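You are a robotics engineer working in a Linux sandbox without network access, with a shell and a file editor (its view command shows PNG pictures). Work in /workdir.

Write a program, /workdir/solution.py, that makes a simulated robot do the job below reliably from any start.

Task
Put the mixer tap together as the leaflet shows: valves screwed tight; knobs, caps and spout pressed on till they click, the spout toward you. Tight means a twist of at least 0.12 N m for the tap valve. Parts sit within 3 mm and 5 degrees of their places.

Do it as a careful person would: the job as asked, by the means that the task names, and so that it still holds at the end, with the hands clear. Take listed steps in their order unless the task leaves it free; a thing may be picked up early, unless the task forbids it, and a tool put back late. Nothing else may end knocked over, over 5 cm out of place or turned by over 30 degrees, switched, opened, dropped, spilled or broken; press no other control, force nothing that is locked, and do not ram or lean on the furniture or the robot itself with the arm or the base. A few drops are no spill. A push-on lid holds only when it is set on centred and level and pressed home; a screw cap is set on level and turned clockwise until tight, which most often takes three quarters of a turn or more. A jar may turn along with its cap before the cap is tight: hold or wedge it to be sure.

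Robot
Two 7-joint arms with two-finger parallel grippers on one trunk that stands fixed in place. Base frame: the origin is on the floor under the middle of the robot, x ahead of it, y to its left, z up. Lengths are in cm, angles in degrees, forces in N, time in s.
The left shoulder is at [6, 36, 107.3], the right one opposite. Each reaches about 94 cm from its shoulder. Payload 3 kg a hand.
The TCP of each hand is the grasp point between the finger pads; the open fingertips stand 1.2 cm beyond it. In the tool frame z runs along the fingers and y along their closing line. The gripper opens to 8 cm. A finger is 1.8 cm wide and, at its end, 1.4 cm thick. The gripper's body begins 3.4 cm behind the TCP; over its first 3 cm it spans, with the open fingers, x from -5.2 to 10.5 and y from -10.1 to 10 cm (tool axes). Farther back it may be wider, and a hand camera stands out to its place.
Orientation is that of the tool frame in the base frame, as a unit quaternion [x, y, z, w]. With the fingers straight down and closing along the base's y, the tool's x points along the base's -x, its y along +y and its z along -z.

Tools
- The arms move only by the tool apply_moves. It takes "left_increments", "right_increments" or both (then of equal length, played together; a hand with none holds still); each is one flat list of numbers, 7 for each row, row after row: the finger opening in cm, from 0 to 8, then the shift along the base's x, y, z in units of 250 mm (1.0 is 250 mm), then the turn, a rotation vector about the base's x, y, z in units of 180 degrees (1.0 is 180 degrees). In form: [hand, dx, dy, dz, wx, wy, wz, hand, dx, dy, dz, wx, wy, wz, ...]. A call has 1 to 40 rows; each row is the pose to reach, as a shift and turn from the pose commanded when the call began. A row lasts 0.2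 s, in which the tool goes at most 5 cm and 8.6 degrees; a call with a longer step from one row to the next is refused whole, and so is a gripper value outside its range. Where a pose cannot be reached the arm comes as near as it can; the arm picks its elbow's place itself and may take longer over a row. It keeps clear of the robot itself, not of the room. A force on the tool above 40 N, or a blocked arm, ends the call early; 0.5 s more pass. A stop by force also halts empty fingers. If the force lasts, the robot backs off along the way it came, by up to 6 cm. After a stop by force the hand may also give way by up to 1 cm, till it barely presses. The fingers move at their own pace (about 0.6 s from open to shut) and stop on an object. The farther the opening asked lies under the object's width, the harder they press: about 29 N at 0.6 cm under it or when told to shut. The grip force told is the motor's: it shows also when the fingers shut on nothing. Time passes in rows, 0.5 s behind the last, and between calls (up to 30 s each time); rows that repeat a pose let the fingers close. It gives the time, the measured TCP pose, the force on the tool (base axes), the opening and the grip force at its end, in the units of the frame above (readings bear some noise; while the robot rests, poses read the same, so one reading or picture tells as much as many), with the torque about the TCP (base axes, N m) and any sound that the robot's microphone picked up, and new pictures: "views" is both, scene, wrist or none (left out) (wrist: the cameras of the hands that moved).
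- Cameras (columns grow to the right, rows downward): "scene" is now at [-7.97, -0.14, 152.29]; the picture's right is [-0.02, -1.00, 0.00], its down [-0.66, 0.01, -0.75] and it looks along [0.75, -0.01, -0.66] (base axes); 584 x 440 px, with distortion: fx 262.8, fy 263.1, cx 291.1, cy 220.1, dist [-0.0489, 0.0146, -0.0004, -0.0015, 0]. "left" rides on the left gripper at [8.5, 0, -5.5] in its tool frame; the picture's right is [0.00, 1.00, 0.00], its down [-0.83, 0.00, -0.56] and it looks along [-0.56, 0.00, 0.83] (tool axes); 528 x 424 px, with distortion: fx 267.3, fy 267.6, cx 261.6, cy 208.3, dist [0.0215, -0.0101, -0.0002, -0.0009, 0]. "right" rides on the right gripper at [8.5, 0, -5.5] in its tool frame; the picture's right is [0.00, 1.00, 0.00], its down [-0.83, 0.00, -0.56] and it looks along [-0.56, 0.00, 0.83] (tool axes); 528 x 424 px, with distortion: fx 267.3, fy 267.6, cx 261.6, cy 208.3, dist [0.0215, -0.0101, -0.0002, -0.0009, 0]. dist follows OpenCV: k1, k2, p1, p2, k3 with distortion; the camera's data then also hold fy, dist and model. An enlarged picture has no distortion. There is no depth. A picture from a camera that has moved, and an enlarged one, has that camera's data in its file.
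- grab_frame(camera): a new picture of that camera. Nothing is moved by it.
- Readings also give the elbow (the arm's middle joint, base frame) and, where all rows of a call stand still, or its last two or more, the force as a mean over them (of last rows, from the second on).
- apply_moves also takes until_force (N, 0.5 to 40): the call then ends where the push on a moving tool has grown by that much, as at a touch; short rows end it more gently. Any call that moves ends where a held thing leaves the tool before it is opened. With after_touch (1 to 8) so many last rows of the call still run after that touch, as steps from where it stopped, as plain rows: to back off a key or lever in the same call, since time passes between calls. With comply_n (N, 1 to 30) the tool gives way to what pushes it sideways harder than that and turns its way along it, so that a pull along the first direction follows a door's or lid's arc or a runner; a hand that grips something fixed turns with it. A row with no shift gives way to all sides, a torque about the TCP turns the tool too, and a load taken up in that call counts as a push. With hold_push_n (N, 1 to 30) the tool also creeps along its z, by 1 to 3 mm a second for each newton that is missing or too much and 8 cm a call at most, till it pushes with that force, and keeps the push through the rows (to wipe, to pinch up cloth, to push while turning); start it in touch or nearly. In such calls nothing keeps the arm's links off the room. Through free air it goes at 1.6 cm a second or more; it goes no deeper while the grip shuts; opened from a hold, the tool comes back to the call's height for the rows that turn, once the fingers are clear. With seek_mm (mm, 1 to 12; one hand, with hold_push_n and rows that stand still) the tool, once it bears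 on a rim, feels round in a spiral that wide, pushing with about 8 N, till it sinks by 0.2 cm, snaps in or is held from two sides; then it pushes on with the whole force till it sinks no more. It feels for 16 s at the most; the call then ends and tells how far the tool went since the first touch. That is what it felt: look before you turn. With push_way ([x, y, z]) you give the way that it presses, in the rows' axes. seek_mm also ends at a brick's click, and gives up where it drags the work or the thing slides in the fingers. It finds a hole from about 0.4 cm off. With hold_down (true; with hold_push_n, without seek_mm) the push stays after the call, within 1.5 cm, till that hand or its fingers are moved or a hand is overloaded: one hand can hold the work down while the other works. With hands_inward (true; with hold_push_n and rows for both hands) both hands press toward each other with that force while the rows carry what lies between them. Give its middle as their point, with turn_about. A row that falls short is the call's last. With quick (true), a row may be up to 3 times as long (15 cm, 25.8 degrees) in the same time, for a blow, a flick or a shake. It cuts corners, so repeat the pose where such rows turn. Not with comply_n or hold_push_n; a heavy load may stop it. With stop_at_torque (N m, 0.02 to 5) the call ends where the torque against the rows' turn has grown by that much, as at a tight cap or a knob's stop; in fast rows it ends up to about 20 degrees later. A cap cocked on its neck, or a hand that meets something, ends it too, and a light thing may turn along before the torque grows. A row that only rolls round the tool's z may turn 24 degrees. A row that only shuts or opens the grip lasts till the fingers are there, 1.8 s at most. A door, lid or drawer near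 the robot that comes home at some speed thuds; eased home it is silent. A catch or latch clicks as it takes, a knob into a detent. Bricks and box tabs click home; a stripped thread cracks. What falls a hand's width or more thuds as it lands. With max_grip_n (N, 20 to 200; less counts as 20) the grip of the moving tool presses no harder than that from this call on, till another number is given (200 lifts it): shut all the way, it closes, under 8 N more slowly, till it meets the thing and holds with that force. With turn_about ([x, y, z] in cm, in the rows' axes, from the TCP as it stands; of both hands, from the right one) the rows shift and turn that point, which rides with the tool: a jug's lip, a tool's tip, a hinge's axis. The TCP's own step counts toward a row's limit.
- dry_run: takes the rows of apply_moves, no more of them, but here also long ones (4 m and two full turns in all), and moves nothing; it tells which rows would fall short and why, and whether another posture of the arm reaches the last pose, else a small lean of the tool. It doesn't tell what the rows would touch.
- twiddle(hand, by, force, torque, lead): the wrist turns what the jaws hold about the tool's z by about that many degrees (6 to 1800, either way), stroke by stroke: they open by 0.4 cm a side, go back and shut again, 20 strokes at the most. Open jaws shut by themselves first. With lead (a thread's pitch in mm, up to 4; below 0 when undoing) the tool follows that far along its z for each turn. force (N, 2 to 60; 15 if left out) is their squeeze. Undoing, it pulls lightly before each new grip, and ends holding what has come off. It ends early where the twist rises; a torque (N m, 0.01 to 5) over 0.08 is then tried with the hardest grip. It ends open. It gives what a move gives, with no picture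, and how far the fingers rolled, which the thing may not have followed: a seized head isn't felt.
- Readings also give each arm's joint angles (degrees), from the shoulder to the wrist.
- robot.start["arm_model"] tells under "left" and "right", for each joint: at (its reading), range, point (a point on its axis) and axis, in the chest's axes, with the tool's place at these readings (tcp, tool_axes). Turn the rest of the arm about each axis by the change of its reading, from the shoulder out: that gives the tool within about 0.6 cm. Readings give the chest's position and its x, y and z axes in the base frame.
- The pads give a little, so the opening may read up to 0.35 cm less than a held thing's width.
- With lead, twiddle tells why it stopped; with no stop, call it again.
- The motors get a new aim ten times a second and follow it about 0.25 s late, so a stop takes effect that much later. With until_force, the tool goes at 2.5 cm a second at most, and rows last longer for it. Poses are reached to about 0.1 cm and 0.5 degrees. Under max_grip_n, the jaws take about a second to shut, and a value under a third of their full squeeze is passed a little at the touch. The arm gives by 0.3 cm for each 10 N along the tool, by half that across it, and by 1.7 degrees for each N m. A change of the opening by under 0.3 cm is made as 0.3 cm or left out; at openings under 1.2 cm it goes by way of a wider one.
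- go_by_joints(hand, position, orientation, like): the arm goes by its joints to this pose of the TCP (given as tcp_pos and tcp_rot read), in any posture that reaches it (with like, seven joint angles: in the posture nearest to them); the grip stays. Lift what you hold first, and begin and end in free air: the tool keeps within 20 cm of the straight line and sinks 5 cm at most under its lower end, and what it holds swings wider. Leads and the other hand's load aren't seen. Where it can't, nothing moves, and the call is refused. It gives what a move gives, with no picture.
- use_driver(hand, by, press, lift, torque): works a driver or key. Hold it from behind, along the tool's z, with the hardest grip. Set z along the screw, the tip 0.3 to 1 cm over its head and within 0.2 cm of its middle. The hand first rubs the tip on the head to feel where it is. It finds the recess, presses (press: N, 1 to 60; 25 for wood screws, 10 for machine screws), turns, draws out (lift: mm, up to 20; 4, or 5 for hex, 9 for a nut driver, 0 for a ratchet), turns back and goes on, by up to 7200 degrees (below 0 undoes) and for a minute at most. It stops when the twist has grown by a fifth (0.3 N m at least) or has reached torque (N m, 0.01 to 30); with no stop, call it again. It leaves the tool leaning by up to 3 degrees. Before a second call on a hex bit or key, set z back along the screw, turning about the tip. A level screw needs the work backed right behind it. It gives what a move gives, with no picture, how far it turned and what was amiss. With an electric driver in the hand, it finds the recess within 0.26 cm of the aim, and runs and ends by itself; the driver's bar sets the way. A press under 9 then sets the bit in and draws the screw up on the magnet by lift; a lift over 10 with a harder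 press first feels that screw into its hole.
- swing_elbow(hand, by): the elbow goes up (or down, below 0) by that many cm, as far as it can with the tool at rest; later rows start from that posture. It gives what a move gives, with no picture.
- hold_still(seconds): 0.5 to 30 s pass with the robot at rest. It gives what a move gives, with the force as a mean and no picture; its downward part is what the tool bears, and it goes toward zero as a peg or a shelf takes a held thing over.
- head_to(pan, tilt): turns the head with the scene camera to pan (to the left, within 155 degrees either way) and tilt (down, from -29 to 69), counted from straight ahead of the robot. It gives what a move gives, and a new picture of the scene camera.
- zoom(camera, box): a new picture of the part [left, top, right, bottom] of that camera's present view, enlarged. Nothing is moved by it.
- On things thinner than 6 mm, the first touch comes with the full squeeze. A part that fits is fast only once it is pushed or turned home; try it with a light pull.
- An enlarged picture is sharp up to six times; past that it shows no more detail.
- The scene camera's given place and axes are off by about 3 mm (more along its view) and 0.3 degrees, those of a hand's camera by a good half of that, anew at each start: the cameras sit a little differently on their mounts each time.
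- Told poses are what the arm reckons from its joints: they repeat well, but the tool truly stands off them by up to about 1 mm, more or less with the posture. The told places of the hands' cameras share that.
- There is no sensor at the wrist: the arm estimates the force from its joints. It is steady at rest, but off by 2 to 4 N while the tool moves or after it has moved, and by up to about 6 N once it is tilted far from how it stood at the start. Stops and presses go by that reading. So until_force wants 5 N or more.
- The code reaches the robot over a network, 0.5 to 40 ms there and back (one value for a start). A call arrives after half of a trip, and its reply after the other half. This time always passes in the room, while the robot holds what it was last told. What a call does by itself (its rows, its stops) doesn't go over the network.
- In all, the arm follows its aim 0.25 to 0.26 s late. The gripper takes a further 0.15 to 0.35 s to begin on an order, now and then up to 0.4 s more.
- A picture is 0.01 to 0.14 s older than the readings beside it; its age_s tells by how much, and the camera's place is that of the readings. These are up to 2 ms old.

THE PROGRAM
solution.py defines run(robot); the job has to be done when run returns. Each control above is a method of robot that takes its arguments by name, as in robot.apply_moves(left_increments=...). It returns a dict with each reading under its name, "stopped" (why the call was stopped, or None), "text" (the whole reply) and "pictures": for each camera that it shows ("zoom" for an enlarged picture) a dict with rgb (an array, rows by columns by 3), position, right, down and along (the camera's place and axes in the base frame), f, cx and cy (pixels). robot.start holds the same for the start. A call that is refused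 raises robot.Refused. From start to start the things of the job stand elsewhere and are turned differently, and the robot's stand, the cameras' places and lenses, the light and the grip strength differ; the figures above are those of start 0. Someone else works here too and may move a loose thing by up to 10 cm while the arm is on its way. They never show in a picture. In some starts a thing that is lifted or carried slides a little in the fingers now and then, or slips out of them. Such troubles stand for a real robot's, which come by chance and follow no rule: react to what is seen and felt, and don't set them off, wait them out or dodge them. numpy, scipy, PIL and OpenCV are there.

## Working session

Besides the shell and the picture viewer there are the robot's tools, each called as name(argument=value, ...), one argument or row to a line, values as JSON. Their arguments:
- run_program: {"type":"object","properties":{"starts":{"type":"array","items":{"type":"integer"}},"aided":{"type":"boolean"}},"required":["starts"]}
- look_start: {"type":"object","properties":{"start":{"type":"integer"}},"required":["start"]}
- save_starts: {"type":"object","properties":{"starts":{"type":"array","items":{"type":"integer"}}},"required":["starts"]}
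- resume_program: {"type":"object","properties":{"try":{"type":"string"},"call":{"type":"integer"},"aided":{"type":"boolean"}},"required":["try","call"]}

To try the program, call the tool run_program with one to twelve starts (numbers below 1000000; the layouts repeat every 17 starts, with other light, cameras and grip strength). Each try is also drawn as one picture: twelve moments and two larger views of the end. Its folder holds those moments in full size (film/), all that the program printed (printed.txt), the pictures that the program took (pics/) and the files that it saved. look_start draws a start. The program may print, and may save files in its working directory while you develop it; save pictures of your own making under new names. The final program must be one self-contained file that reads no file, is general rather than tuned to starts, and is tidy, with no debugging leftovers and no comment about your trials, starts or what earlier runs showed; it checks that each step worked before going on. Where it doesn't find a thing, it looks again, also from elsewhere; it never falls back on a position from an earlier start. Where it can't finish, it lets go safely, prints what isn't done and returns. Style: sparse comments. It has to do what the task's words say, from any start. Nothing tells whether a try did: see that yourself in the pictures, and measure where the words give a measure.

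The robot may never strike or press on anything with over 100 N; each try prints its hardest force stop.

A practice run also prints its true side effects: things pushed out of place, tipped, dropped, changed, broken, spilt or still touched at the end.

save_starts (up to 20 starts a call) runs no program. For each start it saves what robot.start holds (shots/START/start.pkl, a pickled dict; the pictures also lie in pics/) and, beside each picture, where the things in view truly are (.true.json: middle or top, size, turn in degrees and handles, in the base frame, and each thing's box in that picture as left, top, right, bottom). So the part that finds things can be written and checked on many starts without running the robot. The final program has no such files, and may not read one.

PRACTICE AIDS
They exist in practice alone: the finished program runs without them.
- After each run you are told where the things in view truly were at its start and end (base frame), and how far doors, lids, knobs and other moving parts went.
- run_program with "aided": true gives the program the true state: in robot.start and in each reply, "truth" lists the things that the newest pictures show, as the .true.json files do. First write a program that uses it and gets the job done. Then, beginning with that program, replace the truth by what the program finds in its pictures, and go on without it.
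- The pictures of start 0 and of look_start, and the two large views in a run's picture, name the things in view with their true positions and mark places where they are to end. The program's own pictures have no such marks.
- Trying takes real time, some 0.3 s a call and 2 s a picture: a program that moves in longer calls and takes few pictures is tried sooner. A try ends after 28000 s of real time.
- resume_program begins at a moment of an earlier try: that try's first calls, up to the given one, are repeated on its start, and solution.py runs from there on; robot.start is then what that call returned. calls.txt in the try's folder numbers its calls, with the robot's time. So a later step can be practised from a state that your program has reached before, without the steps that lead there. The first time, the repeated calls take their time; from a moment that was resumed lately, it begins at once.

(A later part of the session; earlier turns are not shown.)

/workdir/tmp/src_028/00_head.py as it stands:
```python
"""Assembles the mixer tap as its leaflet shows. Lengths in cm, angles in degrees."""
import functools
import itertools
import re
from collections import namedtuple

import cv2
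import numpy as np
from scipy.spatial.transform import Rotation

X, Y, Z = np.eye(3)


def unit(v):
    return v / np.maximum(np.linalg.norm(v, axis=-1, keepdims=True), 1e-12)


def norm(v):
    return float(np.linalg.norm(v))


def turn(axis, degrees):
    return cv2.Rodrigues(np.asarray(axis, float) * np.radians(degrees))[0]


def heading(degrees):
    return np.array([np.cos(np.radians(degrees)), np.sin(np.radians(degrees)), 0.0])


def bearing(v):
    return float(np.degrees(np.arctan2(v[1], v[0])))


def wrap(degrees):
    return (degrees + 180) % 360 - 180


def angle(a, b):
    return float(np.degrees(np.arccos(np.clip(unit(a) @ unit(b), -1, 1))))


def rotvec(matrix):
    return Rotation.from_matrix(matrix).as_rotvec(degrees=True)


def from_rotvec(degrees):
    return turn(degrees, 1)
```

```bash
cd /workdir && cat src/00_head.py src/05_dev.py src/10_view.py src/20_solid.py src/22_fit.py
```

```text
"""Assembles the mixer tap as its leaflet shows. Lengths in cm, angles in degrees."""
import contextlib
import functools
import itertools
import re
from collections import namedtuple

import cv2
import numpy as np
from scipy.spatial.transform import Rotation

X, Y, Z = np.eye(3)


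def unit(v):
    return v / np.maximum(np.linalg.norm(v, axis=-1, keepdims=True), 1e-12)


def norm(v):
    return float(np.linalg.norm(v))


def turn(axis, degrees):
    return cv2.Rodrigues(np.asarray(axis, float) * np.radians(degrees))[0]


def heading(degrees):
    return np.array([np.cos(np.radians(degrees)), np.sin(np.radians(degrees)), 0.0])


def bearing(v):
    return float(np.degrees(np.arctan2(v[1], v[0])))


def wrap(degrees):
    return (degrees + 180) % 360 - 180


def angle(a, b):
    return float(np.degrees(np.arccos(np.clip(unit(a) @ unit(b), -1, 1))))


def rotvec(matrix):
    return Rotation.from_matrix(matrix).as_rotvec(degrees=True)


def from_rotvec(degrees):
    return turn(degrees, 1)
import time as _time
np.set_printoptions(precision=3, suppress=True, linewidth=200)
_N = [0]
def note(*a, pics=()):
    _N[0] += 1
    with open('notes.txt', 'a') as f: print(_N[0], *[round(float(x), 3) if isinstance(x, (float, np.floating)) else x for x in a], file=f)
    ims = []
    for v, *sets in pics:
        im = np.ascontiguousarray(v.rgb.clip(0, 255).astype(np.uint8))
        for pts, col in zip(sets, ((0, 255, 255), (255, 0, 255), (0, 255, 0))):
            for u in v.project(pts):
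                if abs(u).max() < 5000: cv2.circle(im, (int(u[0] * 8), int(u[1] * 8)), 4, col, -1, cv2.LINE_AA, 3)
        ims.append(cv2.copyMakeBorder(im[:900], 0, max(0, 425 - im.shape[0]), 0, 0, 0))
    if ims:
        cv2.imwrite(f"n{_N[0]:03d}_{str(a[0]).replace(' ', '_')}.jpg", np.hstack(ims)[..., ::-1], [1, 88])
def drawn(views, shape, pose):
    return [(v, pose.apply(outline(v, shape, pose, 0.12)[0])) for v in views]
def brief(r):
    return [l[:170] for l in r['text'].split('\n') if not any(l.startswith(k) for k in ('left_','right_','chest','head','time_s','truth','left joints','right joints'))]
def tru(hand, kind, near):
    T = [t for t in hand.readings.get('truth') or [] if t['name'] == kind.name]
    if not T: return ''
    t = min(T, key=lambda t: norm(t['centre'] - near.p)); return f"TRUE d{(t['centre'] - near.apply(kind.middle if kind is not SPOUT else [4.35, 0, 7.8])).round(2)} tilt {t['tilt']}"
_T0 = _time.time()
import resource as _res
def hand_time(job): return f"q={[int(h.reading('joint angles')[2]) for h in job.hands]} mb={_res.getrusage(0).ru_maxrss//1024} t={job.hands[0].readings['time_s']:.0f} real={_time.time() - _T0:.0f} cpu={_time.process_time():.0f}"
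# ---------------------------------------------------------------- pictures

# Colours as the shift of log(red / green) and log(blue / green) from the table's wood.
PAINTS = {"wood": (0, 0), "grey": (-0.19, 0.26), "red": (0.6, 0.16), "blue": (-0.42, 0.72),
          "green": (-0.52, -0.14), "brass": (0.06, -0.4)}


class View:
    """An undistorted picture with its camera and cached edge and colour maps."""

    def __init__(self, pic):
        self.rgb = np.asarray(pic["rgb"], np.float32)
        self.pos = np.array(pic["position"], float)
        self.axes = np.array([pic["right"], pic["down"], pic["along"]], float)
        self.f = float(pic["f"])
        self.c = np.array([pic["cx"], pic["cy"]], float) - 0.5
        self.size = np.array(self.rgb.shape[1::-1])
        self.screens = []
        self.cache = {}

    def blocked(self, pts):
        """Which points lie behind one of the screens: (pose, shape) of things in the way."""
        hidden = np.zeros(len(pts), bool)
        for pose, shape in self.screens:
            hidden |= shape.hides(pose.local(pts), pose.local(self.pos))
        return hidden

    def project(self, pts):
        v = (pts - self.pos) @ self.axes.T
        return self.f * v[..., :2] / np.maximum(v[..., 2:], 1e-3) + self.c

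    def on_level(self, px, z):
        d = (np.asarray(px, float) - self.c) / self.f @ self.axes[:2] + self.axes[2]
        return self.pos + d * ((z - self.pos[2]) / np.minimum(d[..., 2:], -1e-3))

    def scale(self, point):
        return self.f / max((point - self.pos) @ self.axes[2], 1e-3)

    def inside(self, px, margin=2):
        return np.all((px > margin) & (px < self.size - 1 - margin), axis=-1)

    def log(self, blur):
        key = ("log", blur)
        if key not in self.cache:
            self.cache[key] = np.log(cv2.GaussianBlur(self.rgb, (0, 0), blur) + 14)
        return self.cache[key]

    def field(self, blur):
        """Edge direction as a doubled angle, with a strength that saturates at one."""
        key = ("field", blur)
        if key not in self.cache:
            img = self.log(blur)
            mean = img.mean(2, keepdims=True)
            img = mean + 2 * (img - mean)
            gx = cv2.Sobel(img, cv2.CV_32F, 1, 0, scale=blur / 8)
            gy = cv2.Sobel(img, cv2.CV_32F, 0, 1, scale=blur / 8)
            xx, yy, xy = (gx * gx).sum(2), (gy * gy).sum(2), (gx * gy).sum(2)
            total = xx + yy + 1e-9
            ridge = np.sqrt(total)
            peak = cv2.dilate(ridge, np.ones((2 * int(round(1.5 * blur)) + 1,) * 2, np.uint8))
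            gain = (ridge / peak) ** 2 / (total + 0.04 ** 2)
            self.cache[key] = np.dstack([(xx - yy) * gain, 2 * xy * gain])
        return self.cache[key]

    def paint(self, colour):
        """A mask of the pixels that have this colour."""
        if colour not in self.cache:
            img = self.log(1.0)
            tint, light = img[..., ::2] - img[..., 1:2], img.mean(2)
            woody = (np.abs(tint - [0.22, -0.31]) < [0.15, 0.17]).all(2)
            known = woody.mean() > 0.1
            tint -= np.median(tint[woody], axis=0) if known else np.float32([0.22, -0.29])
            light = light - (np.median(light[woody]) if known else 4.8)
            nearest = np.argmin([((tint - np.float32(p)) ** 2).sum(2) for p in PAINTS.values()], axis=0)
            nearest[self.rgb.max(2) == 0] = len(PAINTS)
            masks = {name: nearest == i for i, name in enumerate(PAINTS)}
            around = cv2.morphologyEx(light, cv2.MORPH_CLOSE, np.ones((41, 41), np.uint8))
            masks["black"] = (nearest <= 1) & (light < around - 0.35) & (light < -0.25)
            masks["white"] = masks["grey"] & ~masks["black"]
            self.cache.update({name: mask.astype(np.float32) for name, mask in masks.items()})
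        return self.cache[colour]

    def painted(self, colour, pts):
        """The share of the points that show this colour."""
        return sample(self.paint(colour), self.project(pts)).mean(-1)

    def normals(self, pts, tangents):
        d = self.project(pts + 0.01 * tangents) - self.project(pts)
        return unit(np.stack([-d[..., 1], d[..., 0]], -1))

    def support(self, pts, tangents, blur, shifts=np.zeros((1, 3))):
        """How well the picture shows an edge at each model point, from -1 to 1, for each shift."""
        n = self.normals(pts, tangents)
        e = sample(self.field(max(1, round(2 * blur) / 2)), self.project(pts + shifts[:, None]))
        return e[..., 0] * (n[..., 0] ** 2 - n[..., 1] ** 2) + e[..., 1] * 2 * n[..., 0] * n[..., 1]

    def snap(self, pts, tangents, reach):
        """The nearest strong edge across each model point: pixel, normal, weight."""
        px, n = self.project(pts), self.normals(pts, tangents)
        t = np.arange(-reach - 1, reach + 1.01, 0.5)
        along = np.stack([-n[:, 1], n[:, 0]], -1)
        line = px[:, None] + t[:, None] * n[:, None]
        img = self.cache.setdefault("root", np.sqrt(cv2.GaussianBlur(self.rgb, (0, 0), 0.8) + 14))
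        prof = sum(sample(img, line + k * along[:, None]) for k in (-1.5, 0, 1.5)) / 3
        g = np.linalg.norm(prof[:, 2:] - prof[:, :-2], axis=2)
        t = t[1:-1]
        peak = (g[:, 1:-1] >= g[:, 2:]) & (g[:, 1:-1] > g[:, :-2])
        k = np.argmax(g[:, 1:-1] * peak * np.exp(-(t[1:-1] / reach) ** 2), axis=1) + 1
        i = np.arange(len(px))
        a, b, c = g[i, k - 1], g[i, k], g[i, k + 1]
        offset = t[k] + 0.25 * np.clip((a - c) / np.minimum(a - 2 * b + c, -1e-9), -1, 1)
        weight = b ** 2 / (b ** 2 + 0.3 ** 2) * peak[i, k - 1] * self.inside(px, reach + 2)
        return px + offset[:, None] * n, n, weight


def panorama(tiles):
    """One picture from enlarged parts of the same view."""
    f = max(t["f"] for t in tiles)
    corners = np.array([(np.array([[0, 0], t["rgb"].shape[1::-1]]) - [t["cx"], t["cy"]]) * f / t["f"] for t in tiles])
    origin = np.floor(corners[:, 0].min(0))
    size = tuple(int(c) for c in corners[:, 1].max(0) - origin)
    rgb = np.zeros(size[::-1] + (3,), np.uint8)
    for tile, corner in zip(tiles, corners):
        k = f / tile["f"]
        warp = np.column_stack([k * np.eye(2), corner[0] - origin + (k - 1) / 2])
        cv2.warpAffine(np.ascontiguousarray(tile["rgb"], np.uint8), warp, size, rgb, borderMode=cv2.BORDER_TRANSPARENT)
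    return View(dict(tiles[0], rgb=rgb, f=f, cx=-origin[0], cy=-origin[1]))


def sample(img, px):
    flat = np.asarray(px, np.float32).reshape(-1, 2)
    count = len(flat)
    flat = np.concatenate([flat, np.zeros((1000 - count % 1000, 2), np.float32)]).reshape(-1, 1000, 2)
    out = cv2.remap(img, flat, None, cv2.INTER_LINEAR, borderMode=cv2.BORDER_CONSTANT)
    return out.reshape((-1,) + img.shape[2:])[:count].reshape(px.shape[:-1] + img.shape[2:])


def polish(items, x, slack, reach):
    """One robust least-squares step toward the edges. items: (view, x -> points and tangents)."""
    found = [view.snap(*model(x), reach) for view, model in items]
    weight = np.concatenate([f[2] for f in found])
    stiffness = np.maximum(np.asarray(slack, float), 1e-4) ** -2

    def misses(y):
        return np.concatenate([((view.project(model(y)[0]) - px) * n).sum(1)
                               for (view, model), (px, n, _) in zip(items, found)])

    r = misses(x)
    jac = np.stack([(misses(x + 1e-3 * e) - r) / 1e-3 for e in np.eye(len(x))], 1)
    step = np.zeros(len(x))
    for _ in range(5):
        w = 0.1 * weight / (1 + ((r + jac @ step) / (0.35 * reach)) ** 2)
        step = -np.linalg.solve(jac.T @ (jac * w[:, None]) + np.diag(stiffness), jac.T @ (w * r) + x * stiffness)
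    return x + step
# ---------------------------------------------------------------- shapes

def frame(axis):
    """A rotation whose third column is the given axis."""
    z = unit(np.asarray(axis, float))
    x = unit(np.cross(Y if abs(z[1]) < 0.9 else X, z))
    return np.column_stack([x, np.cross(z, x), z])


class Pose:
    """A place and an orientation; a @ b is b expressed outside of a."""

    def __init__(self, p, r=np.eye(3)):
        self.p, self.r = np.array(p, float), np.array(r, float)

    def __matmul__(self, other):
        return Pose(self.apply(other.p), self.r @ other.r)

    def __add__(self, shift):
        return Pose(self.p + shift, self.r)

    def apply(self, pts):
        return np.asarray(pts, float) @ self.r.T + self.p

    def local(self, pts):
        return (pts - self.p) @ self.r

    def inverse(self):
        return Pose(-self.p @ self.r, self.r.T)

    @property
    def axis(self):
        return self.r[:, 2]


def about(pose, point, rot):
    """The pose turned about a point."""
    return Pose(point + rot @ (pose.p - point), rot @ pose.r)


def segment(a, b, spacing):
    a, b = np.array(a, float), np.array(b, float)
    count = max(2, int(norm(b - a) / spacing))
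    return a + np.outer((np.arange(count) + 0.5) / count, b - a), np.tile(unit(b - a), (count, 1))


def joined(pieces):
    return tuple(np.concatenate(column) for column in zip(*pieces))


class Solid:
    """A turned shape from its closed (radius, height) profile; a third entry marks a soft corner."""
    CELL = 0.01

    def __init__(self, *profile):
        self.profile = np.array([p[:2] for p in profile], float)
        self.sharp = np.array([len(p) == 2 and p[0] > 0 for p in profile])
        self.radius, self.top = self.profile.max(0)
        self.foot, self.middle = self.profile[:, 1].min(), self.top / 2 * Z
        cells = np.round((self.profile - [0, self.foot]) / self.CELL).astype(np.int32) + [0, 4]
        mask = np.zeros(cells.max(0)[::-1] + 5, np.uint8)
        cv2.fillPoly(mask, [cells], 1)
        self.mask = cv2.erode(mask, np.ones((3, 3), np.uint8)).astype(bool)

    def contains(self, pts):
        r = np.hypot(pts[..., 0], pts[..., 1]) / self.CELL + 0.5
        h = (pts[..., 2] - self.foot) / self.CELL + 4.5
        rows, cols = self.mask.shape
        return self.mask[np.clip(h, 0, rows - 1).astype(int), np.clip(r, 0, cols - 1).astype(int)]

    def hides(self, pts, eye):
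        steps = np.concatenate([np.arange(0.03, 0.5, 0.03), np.arange(0.5, 7, 0.08)])
        return self.contains(pts[:, None] + steps[:, None] * unit(eye - pts)[:, None]).any(1)

    def lines(self, eye, spacing):
        """Creases and silhouettes as pieces of (points, tangents)."""
        pieces = []
        for i, (r, h) in enumerate(self.profile):
            if self.sharp[i]:
                a = np.linspace(0, 2 * np.pi, max(10, int(2 * np.pi * r / spacing)), endpoint=False)
                c, s = np.cos(a), np.sin(a)
                pieces.append((np.stack([r * c, r * s, h + 0 * a], 1), np.stack([-s, c, 0 * a], 1)))
            j = (i + 1) % len(self.profile)
            r2, h2 = self.profile[j]
            if h2 - h > 0.25 and r > 0 and (self.sharp[i] or self.sharp[j] or abs(unit(eye)[2]) < 0.5):
                cos = (r + (r2 - r) / (h2 - h) * (eye[2] - h)) / max(np.hypot(*eye[:2]), 1e-6)
                for side in (-1, 1) if abs(cos) < 0.97 else ():
                    out = heading(bearing(eye) + side * np.degrees(np.arccos(cos)))
                    pieces.append(segment(r * out + h * Z, r2 * out + h2 * Z, spacing))
        return pieces

    def edges(self, eye, spacing):
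        """Edge points that show from the eye, with their tangents, in the shape's own axes."""
        pts, tangents = joined(self.lines(eye, spacing))
        shown = ~self.hides(pts, eye)
        return pts[shown], tangents[shown]

    def section(self):
        """The corners of the narrowest cut through the axis."""
        return np.vstack([self.profile, self.profile * [-1, 1]])

    def skin(self):
        """Points all over the surface."""
        ring = np.vstack([segment([*a, 0], [*b, 0], 0.25)[0]
                          for a, b in zip(self.profile, np.roll(self.profile, 1, 0))] +
                         [np.pad(self.profile, ((0, 0), (0, 1)))])
        return np.vstack([np.outer(ring[:, 0], heading(a)) + np.outer(ring[:, 1], Z) for a in range(0, 360, 10)])


class Nut(Solid):
    """A turned shape with a hexagonal stretch whose flats face along y."""

    def __init__(self, flats, low, high, *profile):
        super().__init__(*profile)
        self.flats, self.span = flats, (low, high)

    def contains(self, pts):
        across = np.abs(pts @ np.array([heading(a) for a in (30, 90, 150)]).T).max(-1)
        between = (pts[..., 2] > self.span[0]) & (pts[..., 2] < self.span[1] - 0.01)
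        return super().contains(pts) | (between & (across < self.flats / 2 - 0.01))

    def section(self):
        return np.vstack([super().section(), list(itertools.product((-self.flats / 2, self.flats / 2), self.span))])

    def skin(self):
        corner, (low, high) = self.flats / np.sqrt(3), self.span
        return np.vstack([super().skin(), Solid((0, low), (corner, low), (corner, high), (0, high)).skin()])

    def lines(self, eye, spacing):
        corners = [self.flats / np.sqrt(3) * heading(a) for a in range(0, 420, 60)]
        low, high = (h * Z for h in self.span)
        pieces = super().lines(eye, spacing)
        for a, b in zip(corners, corners[1:]):
            pieces += [segment(a + low, a + high, spacing), segment(a + high, b + high, spacing)]
        return pieces


class SwanNeck(Solid):
    """A turned foot with a tube that rises from it and arches over toward x."""

    def __init__(self, bore, rise, bend, outlet, *profile):
        super().__init__(*profile)
        self.tube, self.rise, self.bend = bore, rise, bend
        self.middle = np.array([bend, 0, (rise + bend + bore) / 2])
        a = np.radians(np.arange(0, 181, 3))
        arch = (np.stack([bend - bend * np.cos(a), 0 * a, rise + bend * np.sin(a)], 1),
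                np.stack([np.sin(a), 0 * a, np.cos(a)], 1))
        self.spine = joined([segment(self.top * Z, rise * Z, 0.25), arch,
                             segment([2 * bend, 0, rise], [2 * bend, 0, outlet], 0.25)])

    def lines(self, eye, spacing):
        pts, tangents = self.spine
        side = self.tube * unit(np.cross(tangents, eye - pts))
        return super().lines(eye, spacing) + [(pts + side, tangents), (pts - side, tangents)]

    def hides(self, pts, eye):
        ray, to = unit(eye - pts), self.spine[0] - pts[:, None]
        along = np.maximum((to * ray[:, None]).sum(2), 0)
        gap = np.linalg.norm(to - along[..., None] * ray[:, None], axis=2).min(1)
        return super().hides(pts, eye) | (gap < 0.9 * self.tube)

    def skin(self):
        pts, tangents = self.spine
        return np.vstack([super().skin()] + [pts + 1.1 * self.tube * (c * Y + s * np.cross(tangents, Y))
                                             for c, s, _ in map(heading, range(0, 360, 20))])


class Squashed:
    """A soft shape pressed together along its y."""

    def __init__(self, shape, share):
        self.shape, self.scale = shape, np.array([1, share, 1])
        self.radius, self.top = shape.radius, shape.top

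    def edges(self, eye, spacing):
        pts, tangents = self.shape.edges(eye / self.scale, spacing)
        return pts * self.scale, unit(tangents * self.scale)

    def hides(self, pts, eye):
        return self.shape.hides(pts / self.scale, eye / self.scale)


class Blocks:
    """Boxes given by their low and high corners."""

    def __init__(self, boxes):
        self.boxes = np.array(boxes, float)

    def edges(self, eye, spacing):
        return np.zeros((0, 3)), np.zeros((0, 3))

    def hides(self, pts, eye):
        ray = (eye - pts)[:, None, None] + 1e-9
        crossings = np.sort((self.boxes - pts[:, None, None]) / ray, axis=2)
        enter, leave = crossings[:, :, 0].max(2), crossings[:, :, 1].min(2)
        return ((enter < leave) & (leave > 0) & (enter < 1)).any(1)


class Group:
    """Shapes fixed to each other, each with its offset."""

    def __init__(self, *members):
        self.members = [(np.array(offset, float), shape) for offset, shape in members]

    def edges(self, eye, spacing):
        pieces = []
        for offset, shape in self.members:
            pts, tangents = shape.edges(eye - offset, spacing)
            pieces.append((pts + offset, tangents))
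        pts, tangents = joined(pieces)
        shown = ~self.hides(pts, eye)
        return pts[shown], tangents[shown]

    def hides(self, pts, eye):
        return np.any([shape.hides(pts - offset, eye - offset) for offset, shape in self.members], axis=0)
def outline(view, shape, pose, spacing):
    """The shape's edge points that the view can show, in the shape's axes."""
    pts, tangents = shape.edges(pose.local(view.pos), spacing)
    world = pose.apply(pts)
    shown = view.inside(view.project(world)) & ~view.blocked(world)
    return pts[shown], tangents[shown]


def grid(*spans, step):
    return np.array(list(itertools.product(*[np.arange(-s, s + 1e-6, step) if s else [0.0] for s in spans])))


def search(views, shape, poses, shifts, blur, bonus=0.0, spacing=0.25):
    """The best of the given poses and shifts, with its share of supported edge."""
    best = -1.0, poses[0]
    for pose in poses:
        total, count = np.zeros(len(shifts)), 0
        for view in views:
            pts, tangents = outline(view, shape, pose, spacing)
            if len(pts):
                total += view.support(pose.apply(pts), tangents @ pose.r.T, blur * view.scale(pose.p), shifts).sum(1)
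                count += len(pts)
        total = total / max(count, 1) + bonus
        k = np.argmax(total)
        if count > 8 and total[k] > best[0]:
            best = total[k], pose + shifts[k]
    return best


def refine(views, shape, pose, slack, basis=np.eye(3), reaches=(6, 4, 3, 2)):
    """The fitted pose and its support. slack: play in shift and turn along the basis' axes."""
    def moved(x):
        return Pose(pose.p + basis @ x[:3], from_rotvec(basis @ x[3:]) @ pose.r)

    def model(pts, tangents):
        return lambda x: (moved(x).apply(pts), tangents @ moved(x).r.T)

    x = np.zeros(6)
    for reach in reaches:
        shown = [(view, outline(view, shape, moved(x), 0.1)) for view in views]
        items = [(view, model(*edges)) for view, edges in shown if len(edges[0]) > 8]
        if not items:
            return 0.0, pose
        x = polish(items, x, slack, reach)
    return float(np.concatenate([view.support(*m(x), 1.5)[0] for view, m in items]).mean()), moved(x)
```

```bash
cd /workdir && cat src/25_parts.py src/27_find.py src/30_arm.py src/35_room.py
```

```text
# ---------------------------------------------------------------- the kit
# Heights count from a part's foot, and on the tap and the rack from the table.

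BOARD, BODY, SIDE, CENTRE, LIP = 3.0, 5.6, 7.42, 9.84, 0.3
SPREAD, DOTS = 7.6, 3.7
RACK, RIDGE, SOCKET, SOCKET_FLOOR = 1.4, 2.2, 3.3, 1.2


def post(radius, height):
    return Solid((0, -height), (radius, -height, 0), (radius, -0.09), (radius - 0.09, 0), (1.1, 0),
                 (1.1, LIP), (1.045, LIP), (0.96, 0.14), (0.96, -1.3, 0), (0, -1.3))


def seat(side):
    """The middle of a post's shoulder in the tap's axes: x to the back, y to the red side."""
    return np.array([0, side * SPREAD, SIDE if side else CENTRE])


def dot(side):
    return np.array([-DOTS, side * SPREAD, BOARD])


SIDE_POST, CENTRE_POST = post(1.6, SIDE - BODY), post(1.5, CENTRE - BODY)
DOT = Solid((0, 0), (0.65, 0, 0), (0.65, 0.02), (0, 0.02))
TAP = Group((seat(0), CENTRE_POST), *((seat(s), SIDE_POST) for s in (1, -1)), *((dot(s), DOT) for s in (1, -1)),
            (0 * Z, Blocks([((-4.7, -11.4, 0), (4.7, 11.4, BOARD - 0.02)), ((-2.4, -9, 0), (2.4, 9, BODY - 0.1))])))
SPOUT_SOCKET = Solid((0, RACK - SOCKET_FLOOR), (2.2, RACK - SOCKET_FLOOR), (2.2, SOCKET - SOCKET_FLOOR),
                     (0, SOCKET - SOCKET_FLOOR))
SPOUT_STAND = Solid((0, RACK), (2.2, RACK), (2.2, SOCKET), (1.5, SOCKET), (1.5, 4.48), (0.95, 4.95), (0.89, 4.96, 0),
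                    (0.89, 11, 0), (0, 11))


def spread(pts, count):
    """So many of the points, each as far as can be from those before it."""
    chosen, gap = [], np.linalg.norm(pts - pts.mean(0), axis=1)
    for _ in range(count):
        chosen.append(pts[np.argmax(gap)])
        gap = np.minimum(gap, np.linalg.norm(pts - chosen[-1], axis=1))
    return np.array(chosen)


class Kind:
    """A sort of part. tips: the fingertips' height on it in a grip from above; holds: the pads' from the side."""

    def __init__(self, name, colour, tips, holds, shape):
        self.name, self.colour, self.tips, self.holds, self.shape = name, colour, tips, holds, shape
        self.skin = shape.skin()
        self.soft = colour == "black"
        self.middle = shape.middle
        self.size = np.linalg.norm(self.skin - self.middle, axis=1).max()

    def patch(self, rest):
        """Points that show the part's colour; chrome mirrors the table except where it faces up."""
        height = self.skin @ rest.r[2]
        if self.colour == "grey":
            return spread(self.skin[height > height.max() - (1.3 if self is SPOUT else 0.45)], 130)
        return spread(self.skin[self.skin[:, 2] > (0.45 if self is JUMPER else 0.15)], 130)

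    def laid(self, rot):
        """The pose in this orientation with the middle over the origin and the lowest point on the table."""
        return Pose([*-(rot @ self.middle)[:2], -(self.skin @ rot[2]).min()], rot)

    def rests(self):
        """The poses in which it can lie on a table, the most upright first."""
        if self is SPOUT:
            return [self.laid(turn(Y, 93) @ turn(Z, a)) for a in (90, -90)]
        hull = cv2.approxPolyDP(cv2.convexHull(self.shape.section().astype(np.float32)), 0.03, True)[:, 0].astype(float)
        weight = np.array([0, np.average(self.skin[:, 2], weights=np.hypot(*self.skin[:, :2].T))])
        poses = []
        for a, b in zip(hull, np.roll(hull, -1, 0)):
            along = unit(b - a)
            up = unit(weight - a - along * ((weight - a) @ along))
            if norm(b - a) > 0.55 and 0 < (weight - a) @ along < norm(b - a) and up[0] < 1e-3:
                rot = turn(Y, angle(np.array([up[0], 0, up[1]]), Z))
                poses.append(Pose([-(rot @ self.middle)[0], 0, -a @ up], rot))
        return sorted((p for p in poses if not self.two_ended or p.axis[2] > -0.5), key=lambda p: -p.axis[2])

    @property
    def two_ended(self):
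        return self is INSERT or self.shape is O_RING

    def rest_near(self, tilt):
        return min(self.rests, key=lambda rest: abs(angle(rest.axis, Z) - tilt))

    @property
    def usual_rest(self):
        return self.rest_near(108 if self is VALVE else 0)


O_RING = Solid((1.15, 0.1), (1.24, 0), (1.41, 0), (1.51, 0.1), (1.51, 0.3), (1.41, 0.4), (1.24, 0.4), (1.15, 0.3))
BUTTON = Solid((0, 0), (0.89, 0, 0), (0.97, 0.09), (0.97, 0.68, 0), (1.3, 0.68), (1.3, 1.29), (1.1, 1.5), (0, 1.5))

INSERT = Kind("flow insert", "green", 0.8, (1.5, 1.8), Solid(
    (0, 0), (0.79, 0), (0.88, 0.09), (0.88, 1.51), (0.79, 1.6), (0, 1.6)))
COLLAR = Kind("spout collar", "grey", 0.2, (0.2,), Solid(
    (1.56, 0, 0), (2.3, 0), (2.3, 0.7), (2.0, 1.3), (1.56, 1.3)))
JUMPER = Kind("washer jumper", "brass", 1.6, (0.1,), Solid(
    (0, 0), (0.79, 0, 0), (0.855, 0.065), (0.855, 0.4), (0.855, 0.65), (0.3, 0.65, 0), (0.3, 2.83), (0.23, 2.9),
    (0, 2.9)))
SEAL = Kind("valve seal", "black", 0.03, (), O_RING)
RING = Kind("spout ring", "white", 0.03, (), O_RING)
VALVE = Kind("tap valve", "brass", 3.1, (2.08,), Nut(
    2.2, 1.06, 2.3, (0, 1.5), (0.37, 1.5, 0), (0.37, 0.2), (0.55, 0), (0.82, 0), (0.92, 0.1, 0), (0.92, 0.85),
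    (1.5, 0.85), (1.5, 1.06), (0.7, 1.06, 0), (0.7, 2.3), (0.7, 2.88, 0), (0.63, 2.95), (0.4, 2.95, 0),
    (0.4, 4.4), (0.3, 4.5), (0, 4.5)))
SHROUD = Kind("valve shroud", "grey", 2.0, (0.7, 1.4), Solid(
    (1.9, 0, 0), (2.1, 0), (1.985, 3.85), (1.795, 4.2), (0.765, 4.2), (0.765, 4.1, 0), (1.8, 4.0, 0)))
KNOB = Kind("tap knob", "grey", 0.9, (0.4, 1.0), Solid(
    (0, 1.2), (0.43, 1.2, 0), (0.43, 0.15), (0.58, 0), (2.0, 0), (2.22, 0.35, 0), (2.22, 2.65, 0), (2.0, 3.1),
    (1.135, 3.1), (1.03, 3.0), (1.03, 2.5, 0), (0, 2.5)))
RED_CAP = Kind("red index cap", "red", 0.72, (0.6,), BUTTON)
BLUE_CAP = Kind("blue index cap", "blue", 0.72, (0.6,), BUTTON)
SPOUT = Kind("swan-neck spout", "grey", 12.5, (5.5,), SwanNeck(
    0.89, 10.0, 4.5, 7.7, (0, 0), (0.7, 0, 0), (0.9, 0.25), (0.9, 2.1, 0), (1.5, 2.1), (1.5, 3.28), (0.95, 3.75),
    (0, 3.75)))
CAPS = RED_CAP, BLUE_CAP
KIT = [INSERT, COLLAR, JUMPER, JUMPER, SEAL, SEAL, RING, VALVE, VALVE,
       SHROUD, SHROUD, KNOB, KNOB, RED_CAP, BLUE_CAP, SPOUT]
# ---------------------------------------------------------------- finding things

def circle(radius, count=12):
    return radius * np.array([heading(a) for a in np.arange(count) * 360 / count])


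def find_tap(view):
    """The tap's pose from the brass mouths of its side posts and the dots beside them, or None."""
    mask = cv2.morphologyEx(view.paint("brass").astype(np.uint8), cv2.MORPH_CLOSE, np.ones((7, 7), np.uint8))
    _, _, stats, _ = cv2.connectedComponentsWithStats(mask)
    stats = stats[1:][np.argsort(-stats[1:, 4])[:20]]
    mouths = view.on_level(stats[:, :2] + stats[:, 2:4] / 2, view.pos[2] - 1) - view.pos
    best = 0.3, None
    for (left, wide), (right, _) in itertools.permutations(zip(mouths, stats[:, 2]), 2):
        drop = 2 * SPREAD / max(norm(left - right), 1e-6)
        pose = Pose(view.pos + drop * (left + right) / 2 - (SIDE + LIP) * Z, turn(Z, bearing(left - right) - 90))
        if not 45 < pose.p[2] < 105 or not 1.2 < wide / view.scale(view.pos + drop * left) < 3.2:
            continue
        marks = [view.painted(colour, pose.apply(dot(side) + grid(1, 1, 0, step=0.25)))
                 for colour, side in (("red", 1), ("blue", -1))]
        if max(marks) > 0.08:
            sight = unit(pose.p - view.pos)
            poses = [pose @ Pose(0 * Z, turn(Z, a)) + d * sight for a in (-1.5, 0, 1.5) for d in (-2, 0, 2)]
            _, pose = search([view], TAP, poses, grid(0.5, 0.5, 0, step=0.1), 0.1)
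            best = max(best, refine([view], TAP, pose, [3, 3, 3, 0, 0, 3], reaches=(4, 3, 2)), key=lambda b: b[0])
    return best[1]


def colour_fit(view, colour, pts, shifts=np.zeros((1, 3))):
    """For each shift, a bonus for the colour being on the points and not around them."""
    inside = view.painted(colour, shifts[:, None] + pts[:45])
    if colour in ("grey", "white"):
        return 0.1 * (inside - 0.7)
    middle = pts.mean(0)
    across = frame(view.pos - middle)[:, :2]
    cells = grid(3.2, 3.2, step=0.4)
    gap = np.linalg.norm(cells[:, None] - (pts - middle) @ across, axis=2).min(1)
    halo = middle + cells[(gap > 0.45) & (gap < 1.3)] @ across.T
    return 0.6 * (inside - 0.7) - 1.5 * view.painted(colour, shifts[:, None] + halo)


def scan(view, shape, colour, patch, rests, spots):
    """Fitted (merit, pose) of a shape that rests over one of the spots, the best first."""
    least = 0.3 if colour in ("grey", "white") else 0.45
    spots = spots[view.inside(view.project(spots), 5)]
    spots = spots[view.painted(colour, spots[:, None] + np.vstack([r.apply(patch[:12]) for r in rests[::4]])) > 0.15]
    spots = spots[view.painted("wood", spots[:, None] + circle(shape.radius + 1)) > 0.3]
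    spots = spots[~view.blocked(spots + rests[0].apply(patch.mean(0)))]
    found = []
    for rest in rests:
        near = spots[view.painted(colour, spots[:, None] + rest.apply(patch[:45])) > least]
        blocks = np.unique(near[:, :2] // 3, axis=0, return_inverse=True)[1].ravel()
        for block in set(blocks):
            here = near[blocks == block]
            pose = rest + here.mean(0)
            shifts = (here[:, None] - here.mean(0) + grid(0.13, 0.13, 0, step=0.13)).reshape(-1, 3)
            found.append(search([view], shape, [pose], shifts, 0.09, colour_fit(view, colour, pose.apply(patch), shifts)))
    fitted = []
    for merit, pose in sorted(found, key=lambda f: -f[0]):
        if merit > 0.17 and len(fitted) < 6 and all(norm(pose.p - p.p) > 2.5 for _, p in fitted):
            if shown_share(view, shape, pose) > 0.5:
                support, pose = settle([view], shape, pose, 0.2, (3, 2, 2))
                merit = support * shown_share(view, shape, pose) + colour_fit(view, colour, pose.apply(patch))[0]
                fitted.append((merit, pose))
    return sorted(fitted, key=lambda f: -f[0])


def shown_share(view, shape, pose):
    """One if the view shows most of the shape's edges, less if it doesn't."""
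    whole = len(shape.edges(pose.local(view.pos), 0.4)[0])
    return min(1.0, len(outline(view, shape, pose, 0.4)[0]) / (0.8 * whole + 1e-9))


def settle(views, shape, pose, span, reaches=(6, 4, 3, 2), lift=0.05):
    """Fits a shape that rests on something level and lies within span of the pose."""
    rolls = range(0, 60, 12) if isinstance(shape, Nut) else (0,)
    turns = (0,) if angle(pose.axis, Z) % 177 < 3 and not isinstance(shape, SwanNeck) else (-6, 0, 6)
    poses = [about(pose, pose.apply(shape.middle), turn(Z, a) @ turn(pose.axis, roll)) for a in turns for roll in rolls]
    step = max(0.04, span / 22)
    _, pose = search(views, shape, poses, grid(span, span, 0, step=step), step)
    return refine(views, shape, pose, [1, 1, lift, 0, 0, 8], reaches=reaches)


def turned(rest, step=12):
    """A resting pose in all the headings that look different."""
    return [Pose(0 * Z, turn(Z, a)) @ rest for a in (range(0, 360, step) if abs(rest.axis[2]) < 0.99 else (0,))]


def find_racked_spout(view, spots):
    found = []
    for _, stand in scan(view, SPOUT_STAND, "grey", circle(1.2, 12) + 4.7 * Z, [Pose(0 * Z)], spots)[:3]:
        poses = [Pose(stand.p + SOCKET_FLOOR * Z, turn(Z, a) @ turn(Y, 2)) for a in range(0, 360, 5)]
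        _, pose = search([view], SPOUT.shape, poses, grid(0.1, 0.1, 0, step=0.1), 0.15)
        found.append(refine([view], SPOUT.shape, pose, [0.2, 0.2, 0.05, 2, 2, 8]))
    return found


def find_parts(view, kind, levels, fallen=False):
    """Where the picture shows a kind of part, as (merit, pose). levels: spots on the table, then on higher tops."""
    found = find_racked_spout(view, levels[0]) if kind is SPOUT else []
    tries = list(itertools.product(kind.rests, levels)) if fallen else []
    if kind.shape is O_RING:
        tries.append((Pose(RIDGE * Z), levels[0]))
    elif not fallen and kind is not SPOUT:
        tries.append((kind.usual_rest, levels[0]))
    for rest, spots in tries:
        found += scan(view, kind.shape, kind.colour, kind.patch(rest), turned(rest, 6 if kind is SPOUT else 12), spots)
    return sorted(found, key=lambda f: -f[0])


def locate(views, kind, rough, levels):
    """The support and pose of a part near a rough pose, whether it stands, lies or leans."""
    shape, middle = kind.shape, rough.apply(kind.middle)

    def judged(support, pose, trust=1.0):
        tint = np.mean([view.painted(kind.colour, pose.apply(kind.patch(pose))) for view in views])
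        return trust * support * np.mean([shown_share(v, shape, pose) for v in views]) * min(1, tint / 0.4), pose

    near = [spots[np.linalg.norm((spots - middle)[:, :2], axis=1) < 2.2 + 4.5 * (kind is SPOUT)] for spots in levels]
    poses = [rough] + [pose for view in views for _, pose in find_parts(view, kind, near, True)[:4]]
    fits = [judged(*settle(views, shape, pose, 0.6)) for pose in poses]
    support, rough = max(fits, key=lambda fit: fit[0])
    if support < 0.5:
        middle, shifts = rough.apply(kind.middle), grid(1.2, 1.2, 0.8, step=0.2) + 0.5 * Z
        if kind is SPOUT:
            poses, shifts = [about(rough, middle, from_rotvec(w)) for w in grid(36, 36, 0, step=12)], 2 * shifts
        else:
            axes = spread(unit(grid(3.5, 3.5, 3.5, step=1)), 130)
            poses = [Pose(middle - rot @ kind.middle, rot) for rot in map(frame, axes)]
        coarse = sorted((search(views, shape, [p], shifts, 0.15, spacing=0.5) for p in poses), key=lambda f: -f[0])
        fits += [judged(*refine(views, shape, pose, [1, 1, 1, 15, 15, 15], reaches=(16, 12, 8, 6, 4, 3, 2)), 0.85)
                 for _, pose in coarse[:8]]
    support, pose = max(fits, key=lambda fit: fit[0])
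    if kind.two_ended and pose.axis[2] < -0.5:
        pose = pose @ Pose(shape.top * Z, turn(Y, 180))
    return support, pose
# ---------------------------------------------------------------- kinematics

def spin(axes, radians):
    """Rotation matrices about unit axes, for arrays of either."""
    k = np.cross(np.eye(3), np.asarray(axes, float)[..., None, :])
    a = np.asarray(radians, float)[..., None, None]
    return np.eye(3) + np.sin(a) * k + (1 - np.cos(a)) * (k @ k)


def swing(a, b):
    """The shortest rotation that takes direction a to direction b."""
    axis = np.cross(a, b)
    return turn(unit(axis) if norm(axis) > 1e-9 else frame(a)[:, 0], angle(a, b))


def twist(first, second):
    """The roll about the tool's z between two orientations."""
    return bearing((swing(first[:, 2], second[:, 2]) @ first).T @ second[:, 0])


class Arm:
    """Forward and inverse kinematics of one arm, for many poses at once."""

    def __init__(self, start, name):
        model = start["arm_model"][name]
        chest, origin = np.array(start["chest axes"], float), np.array(start["chest position"], float)
        self.home = np.array(model["at"], float)
        self.points = origin + np.array(model["point"]) @ chest
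        self.axes = unit(np.array(model["axis"]) @ chest)
        self.tcp = origin + np.array(model["tcp"]) @ chest
        self.tool = Rotation.from_matrix((np.array(model["tool_axes"]) @ chest).T).as_matrix()
        self.shoulder = self.points[1]
        self.low, self.high = (np.array(model["range"], float) + [5, -5]).T
        self.low[3] = 34

    def forward(self, q):
        steps = spin(self.axes, np.radians(q - self.home))
        rot, shift = np.tile(np.eye(3), (len(q), 1, 1)), np.zeros((len(q), 3))
        points, axes = [], []
        for i in range(7):
            points.append(rot @ self.points[i] + shift)
            axes.append(rot @ self.axes[i])
            rot = rot @ steps[:, i]
            shift = points[-1] - rot @ self.points[i]
        return rot @ self.tcp + shift, rot @ self.tool, np.stack(points, 1), np.stack(axes, 1)

    def guess(self, pos, rot):
        wrist = pos - 20 * rot[:, :, 2] - self.shoulder
        q = np.tile([0.0, 20, 0, 95, 0, 65, 0], (len(pos), 1))
        q[:, 0] = np.degrees(np.arctan2(wrist[:, 1], wrist[:, 0])) * self.axes[0, 2]
        _, now, _, axes = self.forward(q)
        bent = spin(unit(np.cross(now[:, :, 2], rot[:, :, 2])),
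                    np.arccos(np.clip((now[:, :, 2] * rot[:, :, 2]).sum(1), -1, 1))) @ now
        roll = np.degrees(np.arctan2((np.cross(bent[:, :, 0], rot[:, :, 0]) * rot[:, :, 2]).sum(1),
                                     (bent[:, :, 0] * rot[:, :, 0]).sum(1)))
        middle = (self.low[6] + self.high[6]) / 2
        q[:, 6] = middle + wrap(roll * np.sign((axes[:, 6] * now[:, :, 2]).sum(1)) - middle)
        return q

    def solve(self, pos, rot, q=None):
        """Joint angles for each pose, and whether the pose is reached."""
        q = np.clip(self.guess(pos, rot) if q is None else q, self.low, self.high)
        for i in range(36):
            now, tool, points, axes = self.forward(q)
            miss = np.hstack([(pos - now) / 30,
                              Rotation.from_matrix(rot @ tool.transpose(0, 2, 1)).as_rotvec()])
            jac = np.concatenate([np.cross(axes, now[:, None] - points) / 30, axes], 2)
            free = np.ones_like(q)
            rest = np.radians(q) * [0, 0, -0.3, 0, -0.05, 0, 0] * (i < 24)
            for _ in range(2):
                j = jac * free[..., None]
                left = miss - np.einsum("nj,njk->nk", rest, j)
                gram = j.transpose(0, 2, 1) @ j + 1e-3 * np.eye(6)
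                step = rest * free + (j @ np.linalg.solve(gram, left[..., None]))[..., 0]
                free = free * ~(((q <= self.low) & (step < 0)) | ((q >= self.high) & (step > 0)))
            step /= np.maximum(1, np.abs(step).max(1, keepdims=True) / 0.35)
            q = np.clip(q + np.degrees(step), self.low, self.high)
        return q, np.abs(miss).max(1) < 0.002

    def overreach(self, pos, rot):
        """By how much each pose lies beyond the stretched arm."""
        flange, axis = pos - 20.7 * rot[:, :, 2] - self.shoulder, rot[:, :, 2]
        along = (flange * axis).sum(1)
        return np.hypot(along, np.linalg.norm(flange - along[:, None] * axis, axis=1) - 8.8) - 71.6

    def within_reach(self, pose, lowest):
        """The pose, lowered and drawn in as far as it takes to reach it."""
        spots = pose.p - np.outer(np.arange(0, max(pose.p[2] - lowest, 0) + 0.01, 0.5), Z)
        over = self.overreach(spots, np.tile(pose.r, (len(spots), 1, 1)))
        k = np.argmax(over <= max(over.min(), -1.5))
        return Pose(spots[k] - 1.2 * max(over[k], 0) * unit((pose.p - self.shoulder) * [1, 1, 0]), pose.r)

    def links(self, q):
        """Points along the middle of the forearm and the wrist, for each posture."""
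        tcp, tool, points, _ = self.forward(q)
        elbow, wrist, flange = points[:, 3], points[:, 5], tcp - 20.7 * tool[:, :, 2]
        return np.stack([flange, (flange + wrist) / 2] + [wrist + s * (elbow - wrist) for s in (0, 0.2, 0.4, 0.7)], 1)

    def room(self, q, relief):
        bowl = 6.5 * unit(np.vstack([-Z, circle(1, 6) - Z, circle(1, 6)]))
        return relief.gap((self.links(q)[:, :, None] + bowl).reshape(len(q), -1, 3))

    def roll_between(self, q0, q1):
        """The tool's roll, with its winding, on the way from one posture to another."""
        tools = self.forward(np.linspace(q0, q1, 9))[1]
        summed = sum(twist(a, b) for a, b in zip(tools, tools[1:]))
        return summed + wrap(twist(tools[0], tools[-1]) - summed)
# ---------------------------------------------------------------- clearance

class Gripper(Blocks):
    """The hand as boxes in the tool's axes, for a given opening."""
    FINGER = [((-0.9, 0, -0.6), (0.9, 1.42, 1.2)), ((-1, 0.6, -1.6), (1, 2.0, -0.6)),
              ((-1.1, 0.6, -3.4), (1.1, 2.7, -1.6))]
    PALM = [((-2.0, -10.2, -5), (2.0, 10.2, -3.4)), ((-2.7, -10.4, -10), (2.7, 10.4, -5)),
            ((-5.2, -1.65, -8.6), (-2.7, 1.65, -3.95)), ((6.9, -1.4, -7.7), (10.5, 1.4, -4.0)),
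            ((2.7, -0.8, -10), (7.5, 0.8, -7))]
    WRIST = [((-4.5, -2.6, -26), (4.5, 2.6, -10)), ((-3.2, -11, -17), (3.2, 11, -10))]

    def __init__(self, opening):
        right = np.array(self.FINGER) + opening / 2 * Y
        self.fingers = np.vstack([right, np.sort(right * [1, -1, 1], axis=1)])
        super().__init__(np.vstack([self.fingers, self.PALM[:2]]) + [[-0.03], [0.03]])

    def skin(self):
        return np.vstack([box_skin(self.fingers, 0.7), PALM_SKIN])


def box_gap(boxes, pts):
    low, high = np.asarray(boxes, float).transpose(1, 0, 2)[:, :, None]
    return float(np.linalg.norm(np.maximum(np.maximum(low - pts, pts - high), 0), axis=2).min())


def palm_gap(tool, pts):
    return box_gap(Gripper.PALM + Gripper.WRIST, tool.local(pts))


def box_skin(boxes, spacing):
    out = []
    for low, high in np.asarray(boxes, float):
        counts = np.ceil((high - low) / spacing).astype(int)
        cells = np.array(list(itertools.product(*[range(c + 1) for c in counts]))) / counts
        out.append(low + (high - low) * cells[((cells == 0) | (cells == 1)).any(1)])
    return np.vstack(out)


PALM_SKIN = np.vstack([box_skin(Gripper.PALM, 1.0), box_skin(Gripper.WRIST, 2.0)])
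FINE_FINGERS = box_skin(Gripper(0.01).fingers, 0.5)
FINE_SKIN = np.vstack([FINE_FINGERS, box_skin(Gripper.PALM, 0.45), box_skin(Gripper.WRIST, 1.5)])
FINE_SPREAD = np.pad(np.sign(FINE_FINGERS) * Y, ((0, len(FINE_SKIN) - len(FINE_FINGERS)), (0, 0)))


def cramp(room):
    """The cost of working with so little room."""
    return np.interp(room, [-2, -0.01, 0, 0.25, 0.5, 0.75, 1, 1.5, 2, 3], [400, 100, 40, 14, 6, 3, 1.6, 0.6, 0.2, 0])


class Relief:
    """A height map of all that stands on the table, which tells how much room a shape has."""
    CELL, ORIGIN, SIZE = 0.125, np.array([5.0, -85.0]), (1360, 1040)
    GAPS = (0.125, 0.25, 0.375, 0.5, 0.75, 1.0, 1.5, 2.0, 3.0)

    def __init__(self, table):
        self.table = table
        self.heights = np.zeros(self.SIZE, np.float32)
        self.layers = None

    def cells(self, pts):
        index = np.round((pts[..., :2] - self.ORIGIN) / self.CELL).astype(int)
        return np.clip(index[..., 1], 0, self.SIZE[0] - 1), np.clip(index[..., 0], 0, self.SIZE[1] - 1)

    def add(self, pts):
        np.maximum.at(self.heights, self.cells(pts), pts[:, 2])
        self.layers = None

    def gap(self, pts):
        """For each row of points the gap to the relief, up to 3; below 0 if they meet."""
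        if self.layers is None:
            self.layers = [cv2.morphologyEx(self.heights, cv2.MORPH_CLOSE, np.ones((5, 5), np.uint8))]
            for before, gap in zip((0,) + self.GAPS, self.GAPS):
                size = 2 * round((gap - before) / self.CELL) + 1
                disc = cv2.getStructuringElement(cv2.MORPH_ELLIPSE, (size, size))
                self.layers.append(cv2.dilate(self.layers[-1], disc) + 0.85 * (gap - before))
        cells, z = self.cells(pts), pts[..., 2]
        depth = np.maximum(np.maximum(self.layers[0][cells], self.table) - z, 0).sum(1)
        gaps = np.where(depth > 0, -0.02 - 0.05 * np.sqrt(depth), 0)
        free = np.flatnonzero(depth == 0)
        for gap, layer in zip(self.GAPS, self.layers[1:]):
            free = free[(z[free] > layer[cells[0][free], cells[1][free]]).all(1)]
            gaps[free] = gap
        return gaps

    def room(self, pos, rot, skin):
        """The gap for each pose of a hand, whose palm also keeps off the table."""
        pts = pos[:, None] + skin @ rot.transpose(0, 2, 1)
        return np.minimum(self.gap(pts), np.where(skin[..., 2] < -3.3, pts[..., 2], np.inf).min(1) - self.table)


def clutter(view, tap, known):
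    """A relief of whatever else stands on the table. known: points on the things that are accounted for."""
    relief, cell = Relief(tap.p[2]), 2 * Relief.CELL
    rows, cols = np.indices(np.array(Relief.SIZE) // 2)
    ground = np.dstack([np.dstack([cols, rows]) * cell + Relief.ORIGIN, np.full(rows.shape, relief.table)])

    def cells(pts):
        return tuple(index // 2 for index in relief.cells(pts))

    def morph(mask, operation, cm):
        size = 2 * round(cm / cell / 2) + 1
        return cv2.morphologyEx(mask, operation, cv2.getStructuringElement(cv2.MORPH_ELLIPSE, (size, size)))

    px = view.project(ground)
    colour = sample(view.log(2.0), px)
    warmth = colour[..., 0] - colour[..., 2]
    warm = warmth > 0.8 * np.median(warmth[cells(tap.apply(grid(12, 25, 0, step=1)))])
    ours, heights = np.zeros(rows.shape, np.uint8), np.zeros(rows.shape, np.float32)
    ours[cells(view.on_level(view.project(known), relief.table))] = 1
    ours = morph(ours, cv2.MORPH_DILATE, 2.5)
    wood = ours | (sample(view.paint("wood"), px) > 0.5)
    labels = cv2.connectedComponents(morph(ours | (wood & warm), cv2.MORPH_OPEN, 6))[1]
    level = tap.local(ground)[..., :2]
    low, high = np.percentile(level[labels == max(labels[cells(tap.p)], 1)], [0.4, 99.6], axis=0)
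    table = ((level > low) & (level < high)).all(2).astype(np.uint8)
    other = morph(morph(1 - wood, cv2.MORPH_OPEN, 0.5), cv2.MORPH_CLOSE, 4)
    standing = other & morph(table, cv2.MORPH_ERODE, 5) & view.inside(px)
    for height in range(2, 30, 2):
        heights[standing > 0] = relief.table + max(height, 6)
        standing &= other[cells(view.on_level(view.project(ground + height * Z), relief.table))]
        if height % 4 == 0 and height > 6:
            standing = morph(standing, cv2.MORPH_ERODE, 1)
    relief.heights = heights.repeat(2, 0).repeat(2, 1)
    return relief
```

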